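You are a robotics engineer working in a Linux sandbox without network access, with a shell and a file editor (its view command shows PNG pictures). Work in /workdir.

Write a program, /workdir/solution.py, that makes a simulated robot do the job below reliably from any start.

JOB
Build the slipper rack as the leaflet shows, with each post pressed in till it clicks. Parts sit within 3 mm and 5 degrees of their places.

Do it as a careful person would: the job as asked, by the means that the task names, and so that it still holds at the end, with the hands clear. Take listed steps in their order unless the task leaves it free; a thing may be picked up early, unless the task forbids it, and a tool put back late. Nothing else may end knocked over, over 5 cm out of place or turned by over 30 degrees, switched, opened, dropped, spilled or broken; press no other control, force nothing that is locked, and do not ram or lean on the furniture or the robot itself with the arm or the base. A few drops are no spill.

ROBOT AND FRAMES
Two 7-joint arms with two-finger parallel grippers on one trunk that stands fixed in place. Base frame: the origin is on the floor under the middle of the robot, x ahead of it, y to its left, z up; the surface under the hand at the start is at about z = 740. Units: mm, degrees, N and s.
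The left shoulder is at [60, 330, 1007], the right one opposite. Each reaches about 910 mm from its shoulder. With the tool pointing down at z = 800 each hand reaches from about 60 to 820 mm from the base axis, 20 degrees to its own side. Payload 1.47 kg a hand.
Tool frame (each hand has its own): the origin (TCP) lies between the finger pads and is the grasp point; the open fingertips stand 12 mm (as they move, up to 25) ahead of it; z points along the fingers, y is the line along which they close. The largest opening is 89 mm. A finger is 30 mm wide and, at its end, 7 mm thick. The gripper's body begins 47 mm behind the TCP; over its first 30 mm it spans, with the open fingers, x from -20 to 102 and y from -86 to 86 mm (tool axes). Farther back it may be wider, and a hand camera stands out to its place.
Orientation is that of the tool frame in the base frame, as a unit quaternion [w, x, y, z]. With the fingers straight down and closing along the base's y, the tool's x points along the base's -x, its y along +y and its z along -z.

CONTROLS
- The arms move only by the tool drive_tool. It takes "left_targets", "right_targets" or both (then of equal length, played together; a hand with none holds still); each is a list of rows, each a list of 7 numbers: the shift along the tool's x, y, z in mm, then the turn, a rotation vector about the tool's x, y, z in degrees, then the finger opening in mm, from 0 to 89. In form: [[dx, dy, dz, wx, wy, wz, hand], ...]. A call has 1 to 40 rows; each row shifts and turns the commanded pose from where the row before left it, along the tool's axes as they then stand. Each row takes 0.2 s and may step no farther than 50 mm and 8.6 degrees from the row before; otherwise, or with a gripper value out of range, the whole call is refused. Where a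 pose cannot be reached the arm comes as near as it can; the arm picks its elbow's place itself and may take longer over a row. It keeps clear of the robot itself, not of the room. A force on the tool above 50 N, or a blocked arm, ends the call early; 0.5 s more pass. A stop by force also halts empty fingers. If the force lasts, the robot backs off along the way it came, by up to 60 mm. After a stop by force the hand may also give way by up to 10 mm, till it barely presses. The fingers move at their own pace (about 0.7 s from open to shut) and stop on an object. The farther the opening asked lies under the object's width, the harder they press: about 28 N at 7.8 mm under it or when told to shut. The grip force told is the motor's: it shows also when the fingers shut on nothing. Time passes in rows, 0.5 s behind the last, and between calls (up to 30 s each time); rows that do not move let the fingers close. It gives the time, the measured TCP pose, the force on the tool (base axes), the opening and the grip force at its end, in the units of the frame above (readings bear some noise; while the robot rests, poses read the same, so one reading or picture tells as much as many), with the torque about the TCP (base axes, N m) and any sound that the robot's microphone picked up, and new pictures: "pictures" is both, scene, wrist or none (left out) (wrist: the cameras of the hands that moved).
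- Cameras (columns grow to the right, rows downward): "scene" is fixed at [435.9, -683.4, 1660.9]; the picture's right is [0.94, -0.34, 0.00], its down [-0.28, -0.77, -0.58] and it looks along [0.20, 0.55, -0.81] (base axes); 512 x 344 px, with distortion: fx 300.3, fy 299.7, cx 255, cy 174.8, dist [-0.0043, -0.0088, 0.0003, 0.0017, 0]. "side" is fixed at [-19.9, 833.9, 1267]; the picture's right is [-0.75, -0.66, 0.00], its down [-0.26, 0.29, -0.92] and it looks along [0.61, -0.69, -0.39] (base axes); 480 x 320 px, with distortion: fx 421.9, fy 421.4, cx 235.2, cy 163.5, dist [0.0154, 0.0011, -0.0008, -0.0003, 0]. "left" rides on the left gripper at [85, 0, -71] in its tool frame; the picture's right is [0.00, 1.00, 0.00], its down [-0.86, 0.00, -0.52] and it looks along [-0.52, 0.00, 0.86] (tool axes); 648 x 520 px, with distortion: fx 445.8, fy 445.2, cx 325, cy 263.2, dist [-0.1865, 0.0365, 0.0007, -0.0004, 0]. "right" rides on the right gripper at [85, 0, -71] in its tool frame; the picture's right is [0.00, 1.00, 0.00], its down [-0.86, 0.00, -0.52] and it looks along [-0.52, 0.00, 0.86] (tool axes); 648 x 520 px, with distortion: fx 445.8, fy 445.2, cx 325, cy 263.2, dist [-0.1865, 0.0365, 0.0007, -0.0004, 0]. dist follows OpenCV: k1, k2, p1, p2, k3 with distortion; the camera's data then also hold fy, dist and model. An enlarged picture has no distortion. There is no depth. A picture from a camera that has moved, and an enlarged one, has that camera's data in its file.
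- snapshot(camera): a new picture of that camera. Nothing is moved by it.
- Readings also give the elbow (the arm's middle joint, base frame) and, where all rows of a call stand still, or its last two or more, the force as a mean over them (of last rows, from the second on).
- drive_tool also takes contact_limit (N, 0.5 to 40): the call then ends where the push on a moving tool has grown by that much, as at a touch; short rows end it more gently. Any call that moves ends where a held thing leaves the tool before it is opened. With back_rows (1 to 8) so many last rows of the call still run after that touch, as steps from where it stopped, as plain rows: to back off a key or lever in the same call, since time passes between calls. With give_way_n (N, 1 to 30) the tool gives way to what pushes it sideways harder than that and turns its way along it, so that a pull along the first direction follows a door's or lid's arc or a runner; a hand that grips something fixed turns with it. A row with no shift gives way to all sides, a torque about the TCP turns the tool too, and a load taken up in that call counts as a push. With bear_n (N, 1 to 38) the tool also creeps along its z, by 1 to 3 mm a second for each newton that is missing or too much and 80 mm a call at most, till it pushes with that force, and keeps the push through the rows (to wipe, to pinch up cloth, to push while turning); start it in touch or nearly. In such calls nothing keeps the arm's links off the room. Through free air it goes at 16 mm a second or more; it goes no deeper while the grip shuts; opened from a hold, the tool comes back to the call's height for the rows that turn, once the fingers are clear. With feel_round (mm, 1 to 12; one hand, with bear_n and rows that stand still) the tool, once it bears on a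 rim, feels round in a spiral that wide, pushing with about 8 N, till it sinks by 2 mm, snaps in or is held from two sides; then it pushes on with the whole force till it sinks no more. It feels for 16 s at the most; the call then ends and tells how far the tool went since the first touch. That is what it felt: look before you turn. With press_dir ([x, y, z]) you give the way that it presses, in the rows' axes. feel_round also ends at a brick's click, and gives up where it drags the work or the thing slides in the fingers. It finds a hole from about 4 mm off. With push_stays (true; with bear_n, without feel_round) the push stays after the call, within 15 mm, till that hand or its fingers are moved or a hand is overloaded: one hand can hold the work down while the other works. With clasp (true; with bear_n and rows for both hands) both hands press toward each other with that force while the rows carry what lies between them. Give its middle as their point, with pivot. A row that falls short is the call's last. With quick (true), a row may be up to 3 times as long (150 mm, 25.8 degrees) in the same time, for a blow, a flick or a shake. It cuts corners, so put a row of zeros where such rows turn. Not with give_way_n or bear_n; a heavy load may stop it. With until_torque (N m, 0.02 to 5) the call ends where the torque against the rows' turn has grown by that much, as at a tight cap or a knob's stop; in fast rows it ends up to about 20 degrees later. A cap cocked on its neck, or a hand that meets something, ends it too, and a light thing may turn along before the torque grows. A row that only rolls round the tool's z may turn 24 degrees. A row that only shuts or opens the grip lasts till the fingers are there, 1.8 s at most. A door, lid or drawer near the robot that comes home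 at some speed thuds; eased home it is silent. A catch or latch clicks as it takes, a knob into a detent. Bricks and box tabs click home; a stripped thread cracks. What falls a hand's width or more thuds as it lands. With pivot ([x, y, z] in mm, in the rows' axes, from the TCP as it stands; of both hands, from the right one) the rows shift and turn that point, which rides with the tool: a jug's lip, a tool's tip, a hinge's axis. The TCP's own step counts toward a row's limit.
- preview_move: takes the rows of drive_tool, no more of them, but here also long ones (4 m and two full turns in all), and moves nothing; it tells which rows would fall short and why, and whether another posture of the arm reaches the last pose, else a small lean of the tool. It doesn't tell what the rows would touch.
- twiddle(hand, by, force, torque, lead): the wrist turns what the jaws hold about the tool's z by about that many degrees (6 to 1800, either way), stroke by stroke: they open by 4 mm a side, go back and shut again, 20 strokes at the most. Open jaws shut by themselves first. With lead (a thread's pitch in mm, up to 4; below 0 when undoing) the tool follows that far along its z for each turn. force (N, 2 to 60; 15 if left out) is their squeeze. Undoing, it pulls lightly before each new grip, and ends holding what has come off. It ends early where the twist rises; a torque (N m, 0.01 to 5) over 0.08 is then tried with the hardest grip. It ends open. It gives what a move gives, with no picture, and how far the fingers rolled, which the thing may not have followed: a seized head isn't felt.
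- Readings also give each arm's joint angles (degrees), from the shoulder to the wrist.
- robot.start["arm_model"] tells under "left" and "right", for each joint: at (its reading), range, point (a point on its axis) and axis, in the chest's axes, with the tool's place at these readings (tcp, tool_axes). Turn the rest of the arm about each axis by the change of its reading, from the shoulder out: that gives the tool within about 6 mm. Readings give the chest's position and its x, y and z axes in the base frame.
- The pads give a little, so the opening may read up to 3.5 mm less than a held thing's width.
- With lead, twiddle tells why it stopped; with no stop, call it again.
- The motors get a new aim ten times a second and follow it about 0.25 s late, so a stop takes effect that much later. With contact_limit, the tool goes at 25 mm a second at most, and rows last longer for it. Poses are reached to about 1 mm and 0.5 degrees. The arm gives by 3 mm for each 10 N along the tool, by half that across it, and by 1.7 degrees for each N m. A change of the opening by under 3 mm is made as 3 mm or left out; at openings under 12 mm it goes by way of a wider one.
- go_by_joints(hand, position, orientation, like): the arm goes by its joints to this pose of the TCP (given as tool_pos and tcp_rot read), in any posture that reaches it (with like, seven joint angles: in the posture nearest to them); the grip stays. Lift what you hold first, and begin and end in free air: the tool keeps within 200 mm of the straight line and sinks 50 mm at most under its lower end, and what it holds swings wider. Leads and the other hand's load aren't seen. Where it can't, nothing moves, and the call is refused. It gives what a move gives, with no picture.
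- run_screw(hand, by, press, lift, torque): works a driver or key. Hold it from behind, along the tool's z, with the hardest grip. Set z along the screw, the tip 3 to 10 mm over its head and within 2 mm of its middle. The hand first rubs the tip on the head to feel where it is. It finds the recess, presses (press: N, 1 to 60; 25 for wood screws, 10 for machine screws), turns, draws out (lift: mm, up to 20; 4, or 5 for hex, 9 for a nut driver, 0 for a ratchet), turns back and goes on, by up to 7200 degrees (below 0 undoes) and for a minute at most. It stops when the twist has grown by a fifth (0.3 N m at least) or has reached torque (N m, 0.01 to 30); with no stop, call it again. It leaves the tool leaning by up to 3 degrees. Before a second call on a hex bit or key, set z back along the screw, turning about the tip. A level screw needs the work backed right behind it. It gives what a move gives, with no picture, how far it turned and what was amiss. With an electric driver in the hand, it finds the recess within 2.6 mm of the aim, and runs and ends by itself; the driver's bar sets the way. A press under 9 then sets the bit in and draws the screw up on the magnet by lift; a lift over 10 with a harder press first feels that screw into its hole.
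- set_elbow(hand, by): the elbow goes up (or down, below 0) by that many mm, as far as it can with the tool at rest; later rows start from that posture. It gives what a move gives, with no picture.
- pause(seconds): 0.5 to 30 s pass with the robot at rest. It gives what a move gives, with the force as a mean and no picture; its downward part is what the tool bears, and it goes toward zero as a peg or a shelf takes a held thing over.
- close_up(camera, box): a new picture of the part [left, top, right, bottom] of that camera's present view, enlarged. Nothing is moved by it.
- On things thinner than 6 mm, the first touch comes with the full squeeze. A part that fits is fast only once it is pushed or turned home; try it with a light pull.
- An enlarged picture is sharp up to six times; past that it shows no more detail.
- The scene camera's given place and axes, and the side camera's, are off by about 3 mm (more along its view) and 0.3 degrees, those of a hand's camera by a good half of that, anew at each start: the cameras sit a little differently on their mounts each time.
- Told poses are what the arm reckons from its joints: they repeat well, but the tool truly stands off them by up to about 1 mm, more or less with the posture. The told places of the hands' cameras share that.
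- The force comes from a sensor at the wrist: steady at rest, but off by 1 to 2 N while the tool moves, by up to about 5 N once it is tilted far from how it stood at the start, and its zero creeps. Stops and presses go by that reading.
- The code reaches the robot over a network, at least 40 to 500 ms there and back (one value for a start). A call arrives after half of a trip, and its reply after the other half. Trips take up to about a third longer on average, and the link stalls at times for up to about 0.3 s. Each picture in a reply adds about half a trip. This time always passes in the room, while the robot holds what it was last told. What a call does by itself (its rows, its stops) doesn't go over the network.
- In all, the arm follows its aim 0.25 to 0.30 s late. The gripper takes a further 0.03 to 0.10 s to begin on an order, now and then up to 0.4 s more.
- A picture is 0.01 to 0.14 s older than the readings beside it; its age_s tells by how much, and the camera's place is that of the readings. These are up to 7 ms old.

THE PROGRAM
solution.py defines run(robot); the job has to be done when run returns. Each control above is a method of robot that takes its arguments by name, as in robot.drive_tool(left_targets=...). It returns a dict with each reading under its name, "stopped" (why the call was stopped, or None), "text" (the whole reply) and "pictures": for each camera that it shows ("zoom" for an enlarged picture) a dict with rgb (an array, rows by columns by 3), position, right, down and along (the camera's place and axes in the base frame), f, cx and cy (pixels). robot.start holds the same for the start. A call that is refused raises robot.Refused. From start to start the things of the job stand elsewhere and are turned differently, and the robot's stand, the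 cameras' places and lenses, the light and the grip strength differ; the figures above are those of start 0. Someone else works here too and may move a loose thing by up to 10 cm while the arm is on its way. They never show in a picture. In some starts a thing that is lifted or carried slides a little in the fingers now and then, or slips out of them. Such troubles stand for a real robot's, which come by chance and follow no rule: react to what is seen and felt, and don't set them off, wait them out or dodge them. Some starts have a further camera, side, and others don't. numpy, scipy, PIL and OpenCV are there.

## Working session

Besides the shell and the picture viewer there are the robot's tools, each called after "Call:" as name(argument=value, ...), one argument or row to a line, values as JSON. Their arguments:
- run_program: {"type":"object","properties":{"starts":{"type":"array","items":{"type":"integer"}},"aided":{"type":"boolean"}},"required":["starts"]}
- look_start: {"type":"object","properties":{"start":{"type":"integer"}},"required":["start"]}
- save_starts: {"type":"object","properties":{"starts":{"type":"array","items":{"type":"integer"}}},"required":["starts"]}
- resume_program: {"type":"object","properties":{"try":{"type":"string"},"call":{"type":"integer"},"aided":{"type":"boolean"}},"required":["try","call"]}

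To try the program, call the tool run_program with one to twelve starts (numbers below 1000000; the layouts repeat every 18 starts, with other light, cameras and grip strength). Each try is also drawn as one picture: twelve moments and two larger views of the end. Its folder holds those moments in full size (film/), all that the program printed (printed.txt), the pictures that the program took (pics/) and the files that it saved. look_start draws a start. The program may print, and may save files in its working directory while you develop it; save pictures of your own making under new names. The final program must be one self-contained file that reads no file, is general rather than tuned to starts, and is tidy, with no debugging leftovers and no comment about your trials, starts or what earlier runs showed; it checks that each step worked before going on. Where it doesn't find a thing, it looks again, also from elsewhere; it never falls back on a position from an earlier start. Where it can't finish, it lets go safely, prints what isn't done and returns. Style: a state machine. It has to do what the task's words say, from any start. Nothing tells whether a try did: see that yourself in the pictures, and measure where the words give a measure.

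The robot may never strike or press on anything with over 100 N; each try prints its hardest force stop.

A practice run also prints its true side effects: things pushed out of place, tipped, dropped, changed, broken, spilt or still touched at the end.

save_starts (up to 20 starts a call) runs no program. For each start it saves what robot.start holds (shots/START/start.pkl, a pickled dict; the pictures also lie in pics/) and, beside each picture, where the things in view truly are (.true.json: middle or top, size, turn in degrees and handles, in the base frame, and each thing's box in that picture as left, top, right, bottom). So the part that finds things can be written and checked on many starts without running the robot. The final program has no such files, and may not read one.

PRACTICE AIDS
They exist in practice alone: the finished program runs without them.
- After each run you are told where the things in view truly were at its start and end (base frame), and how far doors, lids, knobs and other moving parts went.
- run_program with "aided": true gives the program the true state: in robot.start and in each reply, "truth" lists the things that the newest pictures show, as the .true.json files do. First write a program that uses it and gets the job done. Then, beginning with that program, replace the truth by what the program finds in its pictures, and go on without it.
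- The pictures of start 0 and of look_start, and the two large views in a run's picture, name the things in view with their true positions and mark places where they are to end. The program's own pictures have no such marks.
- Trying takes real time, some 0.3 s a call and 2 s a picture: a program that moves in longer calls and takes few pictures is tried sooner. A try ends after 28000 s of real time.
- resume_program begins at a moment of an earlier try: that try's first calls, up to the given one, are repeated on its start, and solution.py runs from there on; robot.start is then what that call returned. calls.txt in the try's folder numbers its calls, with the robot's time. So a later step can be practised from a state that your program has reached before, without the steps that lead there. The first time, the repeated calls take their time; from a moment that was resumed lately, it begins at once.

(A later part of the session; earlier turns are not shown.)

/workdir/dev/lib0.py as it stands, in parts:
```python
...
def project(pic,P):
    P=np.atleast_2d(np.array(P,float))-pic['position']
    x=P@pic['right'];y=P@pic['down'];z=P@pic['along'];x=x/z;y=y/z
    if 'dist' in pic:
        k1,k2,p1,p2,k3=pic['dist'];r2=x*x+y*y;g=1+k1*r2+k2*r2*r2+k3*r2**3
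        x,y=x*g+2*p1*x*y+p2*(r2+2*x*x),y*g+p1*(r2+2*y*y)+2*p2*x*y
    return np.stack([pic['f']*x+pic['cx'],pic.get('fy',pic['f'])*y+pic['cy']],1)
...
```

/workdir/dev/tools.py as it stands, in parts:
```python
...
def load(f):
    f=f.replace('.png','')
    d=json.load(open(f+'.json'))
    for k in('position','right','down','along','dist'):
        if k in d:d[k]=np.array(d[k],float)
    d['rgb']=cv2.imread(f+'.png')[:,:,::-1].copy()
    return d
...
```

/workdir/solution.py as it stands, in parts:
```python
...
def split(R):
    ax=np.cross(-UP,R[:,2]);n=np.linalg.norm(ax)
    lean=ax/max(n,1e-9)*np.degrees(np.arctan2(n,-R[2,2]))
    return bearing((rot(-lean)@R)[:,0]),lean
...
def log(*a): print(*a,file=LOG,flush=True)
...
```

View /workdir/v/a.png

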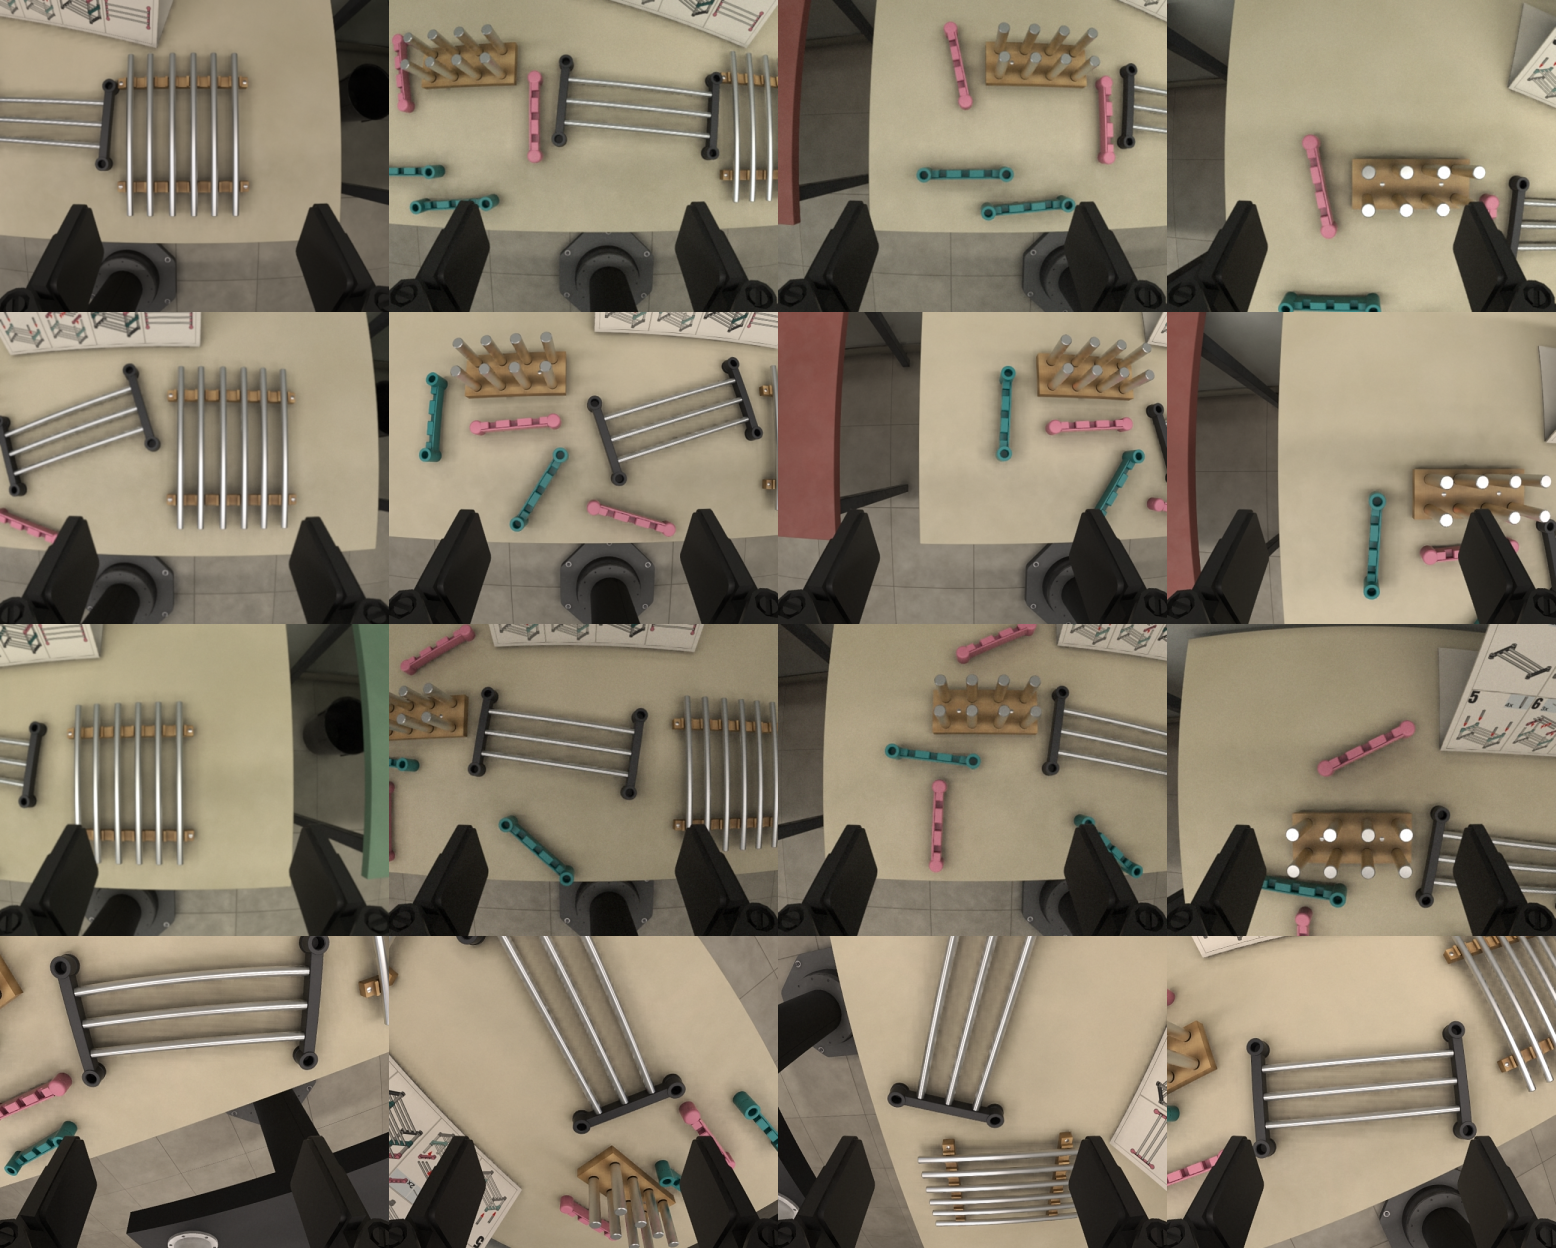

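```bash
cd /workdir; mkdir -p src; cat > src/a_geometry.py <<'E'
"""Builds the slipper rack in the leaflet's order.

The left hand sets posts and side pieces, the right hand lays rods. Parts are found by fitting
their outlines to the hand cameras' pictures; each joint is pressed until it clicks.
Units are mm, degrees and N, in the robot's base frame unless said otherwise.
"""
import itertools

import cv2
import numpy as np
from scipy.optimize import least_squares
from scipy.spatial.transform import Rotation

# ---------------------------------------------------------------------------------------------
# Geometry
# ---------------------------------------------------------------------------------------------

X, Y, Z = np.eye(3)


def turn(vector):
    return Rotation.from_rotvec(vector, degrees=True).as_matrix()


def turn_vector(matrix):
    return Rotation.from_matrix(matrix).as_rotvec(degrees=True)


def wrap(angle, period=360):
    return (angle + period / 2) % period - period / 2


def direction(angle):
    return np.array([np.cos(np.radians(angle)), np.sin(np.radians(angle)), 0.0])


def bearing(vector):
    return np.degrees(np.arctan2(vector[1], vector[0]))


def length(vector):
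    return np.linalg.norm(vector, axis=-1)


def unit(vector):
    return vector / np.maximum(length(vector), 1e-9)[..., None]


def angle_between(a, b):
    return np.degrees(np.arctan2(length(np.cross(a, b)), np.dot(a, b)))


def turn_onto(a, b):
    """The smallest turn that lays direction a onto direction b, as a rotation vector."""
    return unit(np.cross(a, b)) * angle_between(a, b)


class Pose:
    """A rigid transform; `pose @ other` chains poses or maps points."""

    def __init__(self, p=(0, 0, 0), R=np.eye(3)):
        self.p, self.R = np.array(p, float), R

    def __matmul__(self, other):
        if isinstance(other, Pose):
            return Pose(self.R @ other.p + self.p, self.R @ other.R)
        return np.asarray(other, float) @ self.R.T + self.p

    def inverse(self):
        return Pose(-self.R.T @ self.p, self.R.T)

    def shifted(self, shift):
        return Pose(self.p + shift, self.R)

    def changed(self, change):
        """Shifted by change[:3] and turned about its origin by change[3:], in the outer axes."""
        return Pose(self.p + change[:3], turn(change[3:]) @ self.R)

    @property
    def yaw(self):
        return bearing(self.R[:, 0])


def level(p, yaw=0.0):
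    return Pose(p, turn(yaw * Z))


def spread(low, high, spacing):
    """Points at the middles of equal stretches of about this spacing."""
    count = max(1, int(round((high - low) / spacing)))
    return low + (np.arange(count) + 0.5) * (high - low) / count


def span(half, spacing):
    return np.linspace(-half, half, int(np.ceil(2 * half / spacing)) + 1)


def grid(*axes):
    return np.stack(np.meshgrid(*axes, indexing="ij"), -1).reshape(-1, len(axes))


def slab(origin, rays, half):
    with np.errstate(divide="ignore", invalid="ignore"):
        a, b = (-half - origin) / rays, (half - origin) / rays
    return np.fmin(a, b), np.fmax(a, b)


class Box:
    def __init__(self, xs, ys, zs, colour=None):
        bounds = np.array([xs, ys, zs], float)
        self.pose, self.half = Pose(bounds.mean(1)), np.ptp(bounds, axis=1) / 2
        self.colour = colour

    def distance(self, points):
        over = np.abs(points - self.pose.p) - self.half
        return length(np.maximum(over, 0)) + np.minimum(over.max(-1), 0)

    def entry(self, eye, rays):
        """How far each ray goes before it enters the solid; infinite where it misses."""
        near, far = slab(eye - self.pose.p, rays, self.half)
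        near, far = near.max(1), far.min(1)
        return np.where((near < far) & (far > 0), near, np.inf)

    def edges(self, eye, spacing):
        """Points on the edges, with the edges' directions."""
        points, tangents = [], []
        for axis, half in enumerate(self.half):
            axes = [[-h, h] for h in self.half]
            axes[axis] = spread(-half, half, spacing)
            points.append(grid(*axes))
            tangents.append(np.tile(np.eye(3)[axis], (len(points[-1]), 1)))
        return self.pose @ np.vstack(points), np.vstack(tangents)

    def skin(self, spacing):
        points = grid(*(span(h, spacing) for h in self.half))
        return self.pose @ points[(np.abs(points) > self.half - 1e-6).any(1)]


class Cylinder:
    def __init__(self, start, end, radius, colour=None):
        start, end = np.array(start, float), np.array(end, float)
        self.pose = Pose((start + end) / 2, turn(turn_onto(Z, end - start)))
        self.half, self.radius, self.colour = length(end - start) / 2, radius, colour

    def distance(self, points):
        local = (points - self.pose.p) @ self.pose.R
        side, end = length(local[..., :2]) - self.radius, np.abs(local[..., 2]) - self.half
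        return np.hypot(np.maximum(side, 0), np.maximum(end, 0)) + np.minimum(np.maximum(side, end), 0)

    def entry(self, eye, rays):
        """How far each ray goes before it enters the solid; infinite where it misses."""
        eye, rays = (eye - self.pose.p) @ self.pose.R, rays @ self.pose.R
        a, b = (rays[:, :2] ** 2).sum(1) + 1e-12, rays[:, :2] @ eye[:2]
        square = b * b - a * (eye[:2] @ eye[:2] - self.radius ** 2)
        root = np.sqrt(np.maximum(square, 0))
        near, far = slab(eye[2], rays[:, 2], self.half)
        near, far = np.maximum(near, (-b - root) / a), np.minimum(far, (-b + root) / a)
        return np.where((near < far) & (far > 0), near, np.inf)

    def edges(self, eye, spacing):
        """Points on the rims and on the flanks as seen from the eye, with their directions."""
        eye = (eye - self.pose.p) @ self.pose.R
        angles = spread(0, 2 * np.pi, spacing / self.radius)
        graze = np.arccos(min(1.0, self.radius / max(length(eye[:2]), 1e-6)))
        rims = grid(angles, [-self.half, self.half])
        flanks = grid(np.arctan2(eye[1], eye[0]) + np.array([-graze, graze]),
                      spread(-self.half, self.half, 2 * spacing))
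        round_rims = np.c_[-np.sin(rims[:, 0]), np.cos(rims[:, 0]), np.zeros(len(rims))]
        tangents = np.vstack([round_rims, np.tile(Z, (len(flanks), 1))])
        return self.at(np.vstack([rims, flanks])), tangents @ self.pose.R.T

    def skin(self, spacing):
        return self.at(grid(np.radians(np.arange(0, 360, 45)), span(self.half, spacing)))

    def at(self, angle_and_height):
        angle, height = angle_and_height.T
        return self.pose @ np.c_[self.radius * np.cos(angle), self.radius * np.sin(angle), height]


class Shape:
    """A union of solids, in its own frame."""

    def __init__(self, name, solids):
        self.name, self.solids = name, solids
        self.skin = np.vstack([solid.skin(9.0) for solid in solids])

    def distance(self, points):
        return np.min([solid.distance(points) for solid in self.solids], axis=0)

    def entry(self, eye, rays):
        return np.min([solid.entry(eye, rays) for solid in self.solids], axis=0)


class Body:
    """A shape at a pose."""

    def __init__(self, shape, pose):
        self.shape, self.pose = shape, pose

    def skin(self):
        return self.pose @ self.shape.skin

    def distance(self, points):
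        return self.shape.distance(self.pose.inverse() @ points)

    def entry(self, eye, rays):
        return self.shape.entry(self.pose.inverse() @ eye, rays @ self.pose.R)


E
cat > src/b_parts.py <<'E'
# ---------------------------------------------------------------------------------------------
# The parts. A part's z points up as it stands in the rack, and its x runs along its length.
# ---------------------------------------------------------------------------------------------

TABLE_Z = 740.0
HALF_LENGTH, HALF_WIDTH = 150.0, 75.0       # from the rack's middle to its posts
BOSS_RADIUS = 13.5
BASE_HEIGHT, BASE_ROD_HEIGHT = 26.0, 15.0
POST_LENGTH, PEG_LENGTH = 112.0, 17.0
TEAL_HEIGHT, BAR_HEIGHT = 42.0, 28.0
POST_IN_SIDE = 16.0                         # how deep a post's top sits in a side piece
ROD_HALF, ROD_RADIUS = 154.0, 6.5
ROD_IN_SIDE = 21.5                          # height of a rod's axis over a side piece's underside
NOTCHES = (-40.0, 0.0, 40.0)
SIGNS = (-1, 1)


def upright(x, y, low, high, radius, colour):
    return Cylinder((x, y, low), (x, y, high), radius, colour)


def side_piece(colour, height):
    """Its origin is under its middle, and its notches open towards +y."""
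    blocks = [(-64, -46.8), (-33.2, -6.8), (6.8, 33.2), (46.8, 64)]
    return Shape(colour, [upright(s * HALF_WIDTH, 0, 0, height, BOSS_RADIUS, colour) for s in SIGNS]
                 + [Box((-64, 64), (-8, -4.3), (2, BAR_HEIGHT), colour),
                    Box((-64, 64), (-8, 8), (2, ROD_IN_SIDE - ROD_RADIUS), colour)]
                 + [Box(xs, (-8, 8), (2, BAR_HEIGHT), colour) for xs in blocks])


CORNERS = [(sx * HALF_LENGTH, sy * HALF_WIDTH) for sx in SIGNS for sy in SIGNS]
BASE = Shape("base", [upright(x, y, 0, BASE_HEIGHT, BOSS_RADIUS, "black") for x, y in CORNERS]
             + [upright(x, y, 0, 8, 14.5, "black") for x, y in CORNERS]
             + [Box((s * HALF_LENGTH - 8, s * HALF_LENGTH + 8), (-64, 64), (6, 24), "black") for s in SIGNS]
             + [Cylinder((-142, y, BASE_ROD_HEIGHT), (142, y, BASE_ROD_HEIGHT), ROD_RADIUS, None) for y in NOTCHES])
POST = Shape("post", [upright(0, 0, 0, PEG_LENGTH, 7.0, "black"),
                      upright(0, 0, PEG_LENGTH, PEG_LENGTH + 4, 9.5, "black"),
                      upright(0, 0, PEG_LENGTH + 4, POST_LENGTH, 9.5, "steel")])
ROD = Shape("rod", [Cylinder((-ROD_HALF, 0, 0), (ROD_HALF, 0, 0), ROD_RADIUS, "steel")])
TEAL, PINK = side_piece("teal", TEAL_HEIGHT), side_piece("pink", BAR_HEIGHT)

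HOLDER = Shape("holder", [Box((-100, 100), (-42, 42), (0, 22), "wood")])
HOLDER_SLOTS = [(x, y, 3.0) for x in (-75, -25, 25, 75) for y in (-25, 25)]
CRADLE = Shape("cradle", [Box((s * 104 - 10, s * 104 + 10), (-125, 125), (0, 15), "wood") for s in SIGNS])
CRADLE_SLOTS = [(0.0, y, 22.0) for y in (-100, -60, -20, 20, 60, 100)]


def fingertip_reach(opening):
    """How far the fingertips stand ahead of the TCP."""
    return np.sqrt(55.0 ** 2 - (opening / 2 - 8.2) ** 2) - 29.6


def fingers(opening):
    tip, solids = fingertip_reach(opening), []
    for side in SIGNS:
        for out, zs in (((0, 7), (-17, 0)), ((0, 15), (-40, -17)), ((0, 27), (-52, -40)),
                        ((0, 42), (-62, -52)), ((0, 52), (-95, -62))):
            solids.append(Box((-16, 16), side * (opening / 2 + np.array(out)), tip + np.array(zs)))
    return solids


HAND_SOLIDS = [Box((-32, 32), (-53, 53), (-150, -44)),      # body
               Box((-61, -30), (-20, 20), (-115, -76)),     # box on the body's back
               Box((73, 109), (-18, 18), (-97, -58)),       # camera
               Box((30, 85), (-6, 6), (-125, -85)),         # camera's strut
               Cylinder((0, 0, -295), (0, 0, -150), 46)]    # wrist


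E
cat > src/c_vision.py <<'E'
# ---------------------------------------------------------------------------------------------
# Seeing
# ---------------------------------------------------------------------------------------------

CAMERA_MOUNT = Pose((85, 0, -71), np.array([[0, 1, 0], [-0.8557, 0, -0.5175], [-0.5175, 0, 0.8557]]).T)

# For each colour: weights for red, green and blue (the table being 1, 1, 1), an offset, and the
# value of that sum above which a pixel has the colour.
COLOURS = {"black": ((-0.33, -0.34, -0.33), 1.0, 0.52),
           "teal": ((-1.0, 0.5, 0.5), 0.0, 0.16),
           "pink": ((0.5, -1.0, 0.5), 0.0, 0.14),
           "wood": ((1.0, 0.0, -1.0), 0.0, 0.16),
           "steel": ((-0.5, -0.5, 1.0), 0.0, 0.07)}


def table_colour(rgb):
    """The commonest colour among the picture's light, yellowish pixels."""
    pixels = cv2.blur(rgb.astype(np.float32), (5, 5))[::4, ::4].reshape(-1, 3) + 1
    light = pixels.mean(1)
    tint = np.log(pixels[:, [0, 2]] / pixels[:, 1:2])
    beige = (light > 0.7 * np.percentile(light, 90)) & (np.abs(tint[:, 0] - 0.05) < 0.15) & (tint[:, 1] < -0.04)
    if beige.sum() < 50:
        return np.median(pixels, axis=0)
    pixels, tint = pixels[beige], tint[beige]
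    return np.median(pixels[length(tint - np.median(tint, axis=0)) < 0.06], axis=0)


def sample(image, pixels):
    pixels = pixels.astype(np.float32)
    flat = pixels.reshape(-1, 2)
    width = 1024
    padded = np.zeros((-(-len(flat) // width) * width, 2), np.float32)
    padded[:len(flat)] = flat
    values = cv2.remap(image, padded.reshape(-1, width, 2), None, cv2.INTER_LINEAR, borderMode=cv2.BORDER_REPLICATE)
    return values.reshape(len(padded), -1)[:len(flat)].reshape(pixels.shape[:-1] + image.shape[2:])


class View:
    """A hand camera's picture, with the hand's pose and what the hand hides of it."""

    def __init__(self, picture, mount_error, opening):
        axes = np.array([picture[key] for key in ("right", "down", "along")], float).T
        self.told = Pose(picture["position"], Rotation.from_matrix(axes).as_matrix())
        self.camera = self.told @ mount_error
        self.tool = self.told @ Pose(CAMERA_MOUNT.p, Rotation.from_matrix(CAMERA_MOUNT.R).as_matrix()).inverse()
        self.focal = np.array([picture["f"], picture.get("fy", picture["f"])])
        self.centre = np.array([picture["cx"], picture["cy"]])
        self.distortion = np.array(picture.get("dist", np.zeros(5)), float)
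        self.rgb = picture["rgb"]
        self.size = np.array(self.rgb.shape[1::-1])
        self.image = self.rgb.astype(np.float32) / table_colour(self.rgb).astype(np.float32)
        self.hidden = self.hidden_by_fingers(opening)
        self.channels = {}

    def project(self, points, camera=None):
        local = (camera or self.camera).inverse() @ points
        x, y = np.clip(np.moveaxis(local[..., :2] / np.maximum(local[..., 2:], 1e-3), -1, 0), -1.6, 1.6)
        k1, k2, p1, p2, k3 = self.distortion
        r2 = x * x + y * y
        gain = 1 + r2 * (k1 + r2 * (k2 + r2 * k3))
        bent = np.stack([x * gain + 2 * p1 * x * y + p2 * (r2 + 2 * x * x),
                         y * gain + p1 * (r2 + 2 * y * y) + 2 * p2 * x * y], -1)
        return bent * self.focal + self.centre

    def rays(self, pixels):
        matrix = np.array([[self.focal[0], 0, self.centre[0]], [0, self.focal[1], self.centre[1]], [0, 0, 1]])
        flat = cv2.undistortPointsIter(np.array(pixels, float).reshape(-1, 1, 2), matrix, self.distortion,
                                       None, None, (cv2.TERM_CRITERIA_COUNT, 12, 0)).reshape(-1, 2)
        return unit(np.c_[flat, np.ones(len(flat))]) @ self.camera.R.T

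    def hidden_by_fingers(self, opening):
        mask = np.zeros(self.rgb.shape[:2], np.uint8)
        for solid in fingers(opening):
            corners = solid.pose @ grid(*([-h - 1.5, h + 1.5] for h in solid.half))
            cv2.fillConvexPoly(mask, cv2.convexHull(self.project(self.tool @ corners).astype(np.int32)), 1)
        return mask.astype(np.float32)

    def shows(self, pixels, margin=3):
        inside = ((pixels >= margin) & (pixels < self.size - 1 - margin)).all(-1)
        return inside & (sample(self.hidden, pixels) < 0.01)

    def unblocked(self, points, blockers):
        """Which points no body stands in front of."""
        rays, free = unit(points - self.camera.p), np.ones(len(points), bool)
        for body in blockers:
            free &= body.entry(self.camera.p, rays) > length(points - self.camera.p) - 2.0
        return free

    def channel(self, colour):
        """How much each pixel has of a colour; above 0 where it has that colour."""
        if colour not in self.channels:
            weights, offset, threshold = COLOURS[colour]
            self.channels[colour] = self.image @ np.float32(weights) + np.float32(offset - threshold)
        return self.channels[colour]

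    def outline(self, body, colour, blockers):
        """Visible points on the outline of a body's solids of one colour, with outward normals in the picture."""
        solids = [solid for solid in body.shape.solids if solid.colour == colour]
        eye = body.pose.inverse() @ self.camera.p
        spacing = np.clip(3.0 * length(eye) / self.focal[0], 0.8, 3.0)
        points, tangents = (np.vstack(part) for part in zip(*(solid.edges(eye, spacing) for solid in solids)))
        pixels = self.project(body.pose @ points)
        along = self.project(body.pose @ (points + 0.05 * tangents)) - pixels
        keep = self.shows(pixels) & (length(along) > 1e-4)
        points, pixels, normals = points[keep], pixels[keep], unit(along[keep])[:, ::-1] * (1, -1)
        if not len(points):
            return points, pixels, normals

        def covered(offset):
            rays = self.rays(pixels + offset * normals) @ body.pose.R
            return np.isfinite(np.min([solid.entry(eye, rays) for solid in solids], axis=0))

        ahead, behind = covered(0.3), covered(-0.3)
        normals = normals * np.where(ahead, -1, 1)[:, None]
        keep = (ahead != behind) & ~covered(3.0) & self.shows(pixels + 4 * normals, 0)
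        points, pixels, normals = points[keep], pixels[keep], normals[keep]
        keep = self.unblocked(body.pose @ points, [body, *blockers])
        return points[keep], pixels[keep], normals[keep]

    def nearest_edges(self, colour, pixels, normals, reach):
        """How far along each normal the colour ends, and whether it clearly does so."""
        steps = np.arange(-reach - 2, reach + 2.01, 0.5)
        path = pixels[:, None] + steps[:, None] * normals[:, None]
        profile = cv2.GaussianBlur(sample(self.channel(colour), path), (5, 1), 1.0)
        inner, outer = profile[:, :-8], profile[:, 8:]
        drop = profile[:, 2:-6] - profile[:, 6:-2]
        fitting = (inner > -0.02) & (outer < 0.6 * inner + 0.02) & self.shows(path[:, 8:], 0)
        best = np.argmax(drop * fitting * (1 - 0.4 * (steps[4:-4] / reach) ** 2), axis=1)
        best = np.clip(best, 1, drop.shape[1] - 2)
        rows = np.arange(len(best))
        before, peak, after = (drop[rows, best + k] for k in (-1, 0, 1))
        fraction = np.clip(0.5 * (before - after) / np.minimum(before - 2 * peak + after, -1e-6), -1, 1)
        return steps[4:-4][best] + 0.5 * fraction, fitting[rows, best] & (peak > 0.035)


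class Edges:
    """A body's outline in one view, matched to the picture's edges."""

    def __init__(self, view, body, colour, blockers, reach):
        self.view = view
        points, pixels, normals = view.outline(body, colour, blockers)
        self.expected = len(points)
        offsets, found = np.zeros(0), np.zeros(0, bool)
        if self.expected:
            offsets, found = view.nearest_edges(colour, pixels, normals, reach)
        self.points, self.normals = body.pose @ points[found], normals[found]
        self.pixels = pixels[found] + offsets[found, None] * self.normals

    def misses(self, motion, camera=None):
        """How far the edges lie outside the outline once the body has moved so, in pixels."""
        return ((self.pixels - self.view.project(motion @ self.points, camera)) * self.normals).sum(1)


def solve(misses, spreads):
    """The change that makes the misses least, given how far each of its numbers may be off (0: not at all)."""
    spreads = np.array(spreads, float)
    free = spreads > 0

    def expand(scaled):
        change = np.zeros(len(spreads))
        change[free] = scaled * spreads[free]
        return change

    def cost(scaled):
        miss = misses(expand(scaled))
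        return np.r_[np.sign(miss) * np.sqrt(np.log1p((miss / cost.scale) ** 2)), scaled]

    scaled = np.zeros(free.sum())
    for cost.scale in (3.0, 0.7):
        scaled = least_squares(cost, scaled, method="lm", max_nfev=40 * len(scaled)).x
    return expand(scaled)


class Fit:
    """The pose at which a group of bodies matches the views best.

    `parts` lists bodies in the group's frame, each with the colour to go by. `spreads` tells how far the
    group may be shifted and turned from `guess`, along and about the columns of `axes`.
    """

    def __init__(self, views, parts, guess, spreads, blockers=(), reach=10, axes=np.eye(3)):
        def placed(change):
            return guess.changed(np.r_[axes @ change[:3], axes @ change[3:6]])

        def misses(change):
            motion = placed(change) @ self.pose.inverse()
            return np.concatenate([edge.misses(motion) for edge in self.edges]) - change[6]

        self.pose, self.change = guess, np.zeros(7)
        for search in (reach, reach / 2 + 1, 4, 3):
            bodies = [Body(body.shape, self.pose @ body.pose) for body, _ in parts]
            self.edges = [Edges(view, body, colour, [*bodies, *blockers], search) for view in views
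                          for body, (_, colour) in zip(bodies, parts) if colour]
            self.change = solve(misses, [*spreads, 0.2])
            self.matched = int((np.abs(misses(self.change)) < 1.0).sum())
            self.pose = placed(self.change)
        self.share = self.matched / max(1, sum(edge.expected for edge in self.edges))

    def good(self, share=0.6, matched=40):
        return self.share >= share and self.matched >= matched


def calibrate(views, base):
    """The error of a hand camera's mount, from views of the base; also the share of edges that it explains."""
    def models(change):
        return Pose().changed(change[:6]), base.changed(change[6:12])

    def misses(change):
        mount, moved = models(change)
        return np.concatenate([edge.misses(moved @ pose.inverse(), edge.view.told @ mount) for edge in edges]) - change[12]

    change = np.zeros(13)
    for search in (10, 6, 4, 3):
        mount, pose = models(change)
        for view in views:
            view.camera = view.told @ mount
        edges = [Edges(view, Body(BASE, pose), "black", (), search) for view in views]
        change = solve(misses, [0.6, 0.6, 0.6, 0.05, 0.05, 0.05, 5, 5, 0.1, 0, 0, 2, 0.2])
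    return models(change)[0], (np.abs(misses(change)) < 1.5).sum() / max(1, sum(edge.expected for edge in edges))


E
cat > build.py <<'E'
import glob,sys
src=''.join(open(f).read() for f in sorted(glob.glob('/workdir/src/*.py')))
open('/workdir/dev/sol.py','w').write(src)
extra=''.join('\n\n'+open(f).read() for f in sys.argv[1:])
open('/workdir/solution.py','w').write(src.rstrip()+'\n'+extra)
E
cat > dev/off.py <<'E'
import sys,pickle,json,glob,subprocess,time
sys.path.insert(0,'/workdir/dev')
open('/workdir/dev/sol.py','w').write(''.join(open(f).read() for f in sorted(glob.glob('/workdir/src/*.py'))))
from sol import *
np.set_printoptions(precision=2,suppress=True,linewidth=160)
def truth(s):
    seen={}
    for f in glob.glob(f'/workdir/shots/{s%18}/pics/*.true.json'):
        for t in json.load(open(f))['things']: seen[(t['name'],tuple(t['centre']))]=t
    out={}
    for k in sorted(seen): out.setdefault(k[0].split()[0] if 'side' in k[0] else k[0].split()[1],[]).append(seen[k])
    return out
def draw(view,edges=(),sc=2,mask=True):
    im=cv2.resize(view.rgb[:,:,::-1],None,fx=sc,fy=sc,interpolation=cv2.INTER_CUBIC)
    if mask:
        cs,_=cv2.findContours(cv2.resize(view.hidden,None,fx=sc,fy=sc).astype(np.uint8),cv2.RETR_LIST,cv2.CHAIN_APPROX_SIMPLE);cv2.drawContours(im,cs,-1,(255,0,0),1)
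    for e in edges:
        if e.view is not view: continue
        m=e.misses(Pose())
        for p,mm in zip(e.pixels,m): cv2.circle(im,tuple(((p+.5)*sc-.5).round().astype(int)),1,(0,255,0) if abs(mm)<1 else (0,0,255),-1)
    return im
E
cat > dev/t1.py <<'E'
from off import *
for s in(0,5,7,8,9,12,15,17):
    d=pickle.load(open(f'runs/008_start{s}/views.pkl','rb'));T=truth(s)['base'][0]
    b=level([*T['centre'][:2],740],T['yaw'])
    for side in('left','right'):
        vs=[View(v[5],Pose(),v[4]) for v in d if v[0]=='cal' and v[1]==side]
        t=time.time();m,share=calibrate(vs,b);t=time.time()-t
        fs=[Fit([v],[(Body(BASE,Pose()),'black')],b,[5,5,2,0,0,2]) for v in vs]
        print(s,side,m.p,turn_vector(m.R),'share %.2f t %.1f'%(share,t),*[f.change[[0,1,2,5,6]] for f in fs],np.array([f.share for f in fs]))
        if s==7 and side=='left': cv2.imwrite('v/a.png',np.hstack([draw(v,f.edges,1.3) for v,f in list(zip(vs,fs))[:2]]))
E
python3 dev/t1.py
```

```text
0 left [ 2.52  0.86 -1.91] [-0.03 -0.05 -0.02] share 0.94 t 0.4 [-0.17  0.18  0.12  0.35 -0.17] [-0.13  1.   -0.26  0.37 -0.23] [-0.36  0.76 -0.07  0.4  -0.24] [-0.2   0.56 -0.64  0.4   0.09] [0.96 0.94 0.82 0.92]
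0 right [ 0.71  1.75 -0.57] [-0.09  0.04 -0.07] share 0.94 t 0.3 [ 0.53 -0.6   0.02  0.15 -0.16] [ 0.5  -0.48 -0.03  0.22 -0.17] [ 0.45 -0.73  0.38  0.19 -0.12] [ 0.59 -0.29  0.31  0.23 -0.11] [0.9  0.95 0.93 0.96]
5 left [ 0.61  0.53 -3.52] [-0.04  0.01 -0.18] share 0.97 t 0.3 [-0.66 -0.47  0.17  0.23 -0.19] [-0.32 -0.28 -0.69  0.3  -0.18] [-0.35 -0.2  -0.05  0.22 -0.16] [-0.65 -0.19  0.01  0.26 -0.18] [0.99 0.95 0.98 0.97]
5 right [-1.38 -0.22  2.32] [-0.07 -0.06  0.07] share 0.97 t 0.3 [ 0.45 -1.12  0.67  0.3  -0.16] [ 0.06 -0.86 -0.48  0.25 -0.21] [ 0.36 -1.41  0.07  0.37 -0.21] [ 0.48 -1.44  0.34  0.35 -0.16] [0.97 0.94 0.96 0.96]
7 left [1.09 0.78 3.11] [-0.1 -0.1  0.3] share 0.99 t 0.3 [ 1.62  3.95  0.14  0.02 -0.1 ] [ 1.74  3.49  0.75 -0.1  -0.08] [ 1.32  3.37 -0.97 -0.21 -0.09] [ 1.41  3.84  0.21 -0.16 -0.09] [0.97 1.   1.   1.  ]
7 right [-0.14  0.24  0.64] [-0.11  0.07  0.03] share 0.98 t 0.3 [-1.15  1.11  0.03  0.59 -0.13] [-1.03  1.26  0.06  0.54 -0.14] [-0.91  1.13 -0.07  0.53 -0.12] [-0.86  1.07  0.94  0.42 -0.14] [0.96 0.98 0.99 0.95]
8 left [0.07 0.52 0.44] [ 0.07 -0.01  0.07] share 0.99 t 0.3 [ 0.88  0.06 -0.04 -0.11 -0.15] [ 0.8   0.14 -0.03 -0.08 -0.16] [ 0.8   0.19  0.17 -0.14 -0.14] [ 0.76  0.08  0.05 -0.06 -0.14] [0.99 0.97 0.99 1.  ]
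8 right [ 0.26 -0.62  2.98] [-0.02  0.02  0.07] share 0.97 t 0.3 [ 0.24  0.7   0.54 -0.39 -0.17] [-0.13  0.49  0.25 -0.35 -0.15] [ 0.16  0.4   0.19 -0.35 -0.14] [ 0.18  0.39  0.35 -0.32 -0.12] [0.94 0.99 0.99 0.93]
9 left [-0.55  2.12  0.01] [-0.08  0.03 -0.04] share 0.99 t 0.3 [ 0.47 -0.66 -0.17 -0.03 -0.12] [-0.17 -0.82 -0.34 -0.06 -0.15] [ 0.13 -0.84 -0.4  -0.07 -0.05] [-0.21 -0.72 -0.26 -0.   -0.16] [0.98 0.98 0.99 1.  ]
9 right [ 0.36 -0.95  0.16] [ 0.12  0.14 -0.24] share 0.99 t 0.3 [ 0.46  1.52 -0.39 -0.14 -0.26] [ 0.76  1.64 -0.09 -0.13 -0.27] [ 0.44  1.86  0.09 -0.14 -0.32] [ 0.02  1.62  0.07 -0.09 -0.28] [0.98 0.99 0.99 1.  ]
12 left [ 1.27  0.54 -2.46] [ 0.02  0.12 -0.03] share 0.98 t 0.3 [-0.46  1.09 -0.14  0.2  -0.16] [-0.63  1.17 -0.26  0.2  -0.16] [-0.69  0.89 -0.48  0.25 -0.14] [-0.62  1.15 -0.44  0.24 -0.17] [0.95 0.99 0.99 0.99]
12 right [0.9  0.97 0.95] [-0.09  0.03  0.03] share 0.98 t 0.3 [-0.16  0.7  -0.27  0.15 -0.15] [-0.04  0.77 -0.05  0.07 -0.31] [-0.14  0.66 -0.15  0.08 -0.34] [-0.01  0.66  0.1   0.07 -0.09] [1.   0.98 0.92 0.99]
15 left [ 0.26  1.83 -4.02] [-0.01 -0.04 -0.09] share 0.99 t 0.3 [-0.17 -0.44 -0.26 -0.25 -0.09] [-0.41 -0.08 -0.51 -0.27 -0.12] [-0.23 -0.42 -0.22 -0.2  -0.09] [-0.4  -0.17 -0.56 -0.21 -0.09] [0.98 0.99 0.98 0.99]
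15 right [-0.    2.13 -0.32] [ 0.04 -0.16 -0.14] share 0.95 t 0.3 [-0.09 -0.39  1.11 -0.17 -0.24] [-0.78 -0.84 -0.65 -0.22 -0.23] [-0.75 -0.88 -0.33 -0.11 -0.24] [-1.02 -0.88 -0.3  -0.16 -0.1 ] [0.94 0.93 0.91 0.98]
17 left [ 1.05  0.16 -3.43] [ 0.14  0.07 -0.01] share 0.99 t 0.3 [ 0.07 -0.36 -0.67  0.61 -0.13] [-0.36 -0.36  0.2   0.59 -0.15] [-0.06 -0.05 -0.42  0.56 -0.14] [-0.36  0.38 -0.48  0.6  -0.1 ] [0.98 0.98 0.98 0.99]
17 right [ 0.95  0.27 -1.34] [-0.18  0.07  0.08] share 0.98 t 0.3 [ 2.17  0.29  0.27  0.38 -0.16] [ 2.13  0.88  0.37  0.44 -0.16] [ 2.26  0.63  0.21  0.37 -0.14] [ 2.31  0.84  0.56  0.43 -0.13] [0.99 0.97 0.98 0.96]
```

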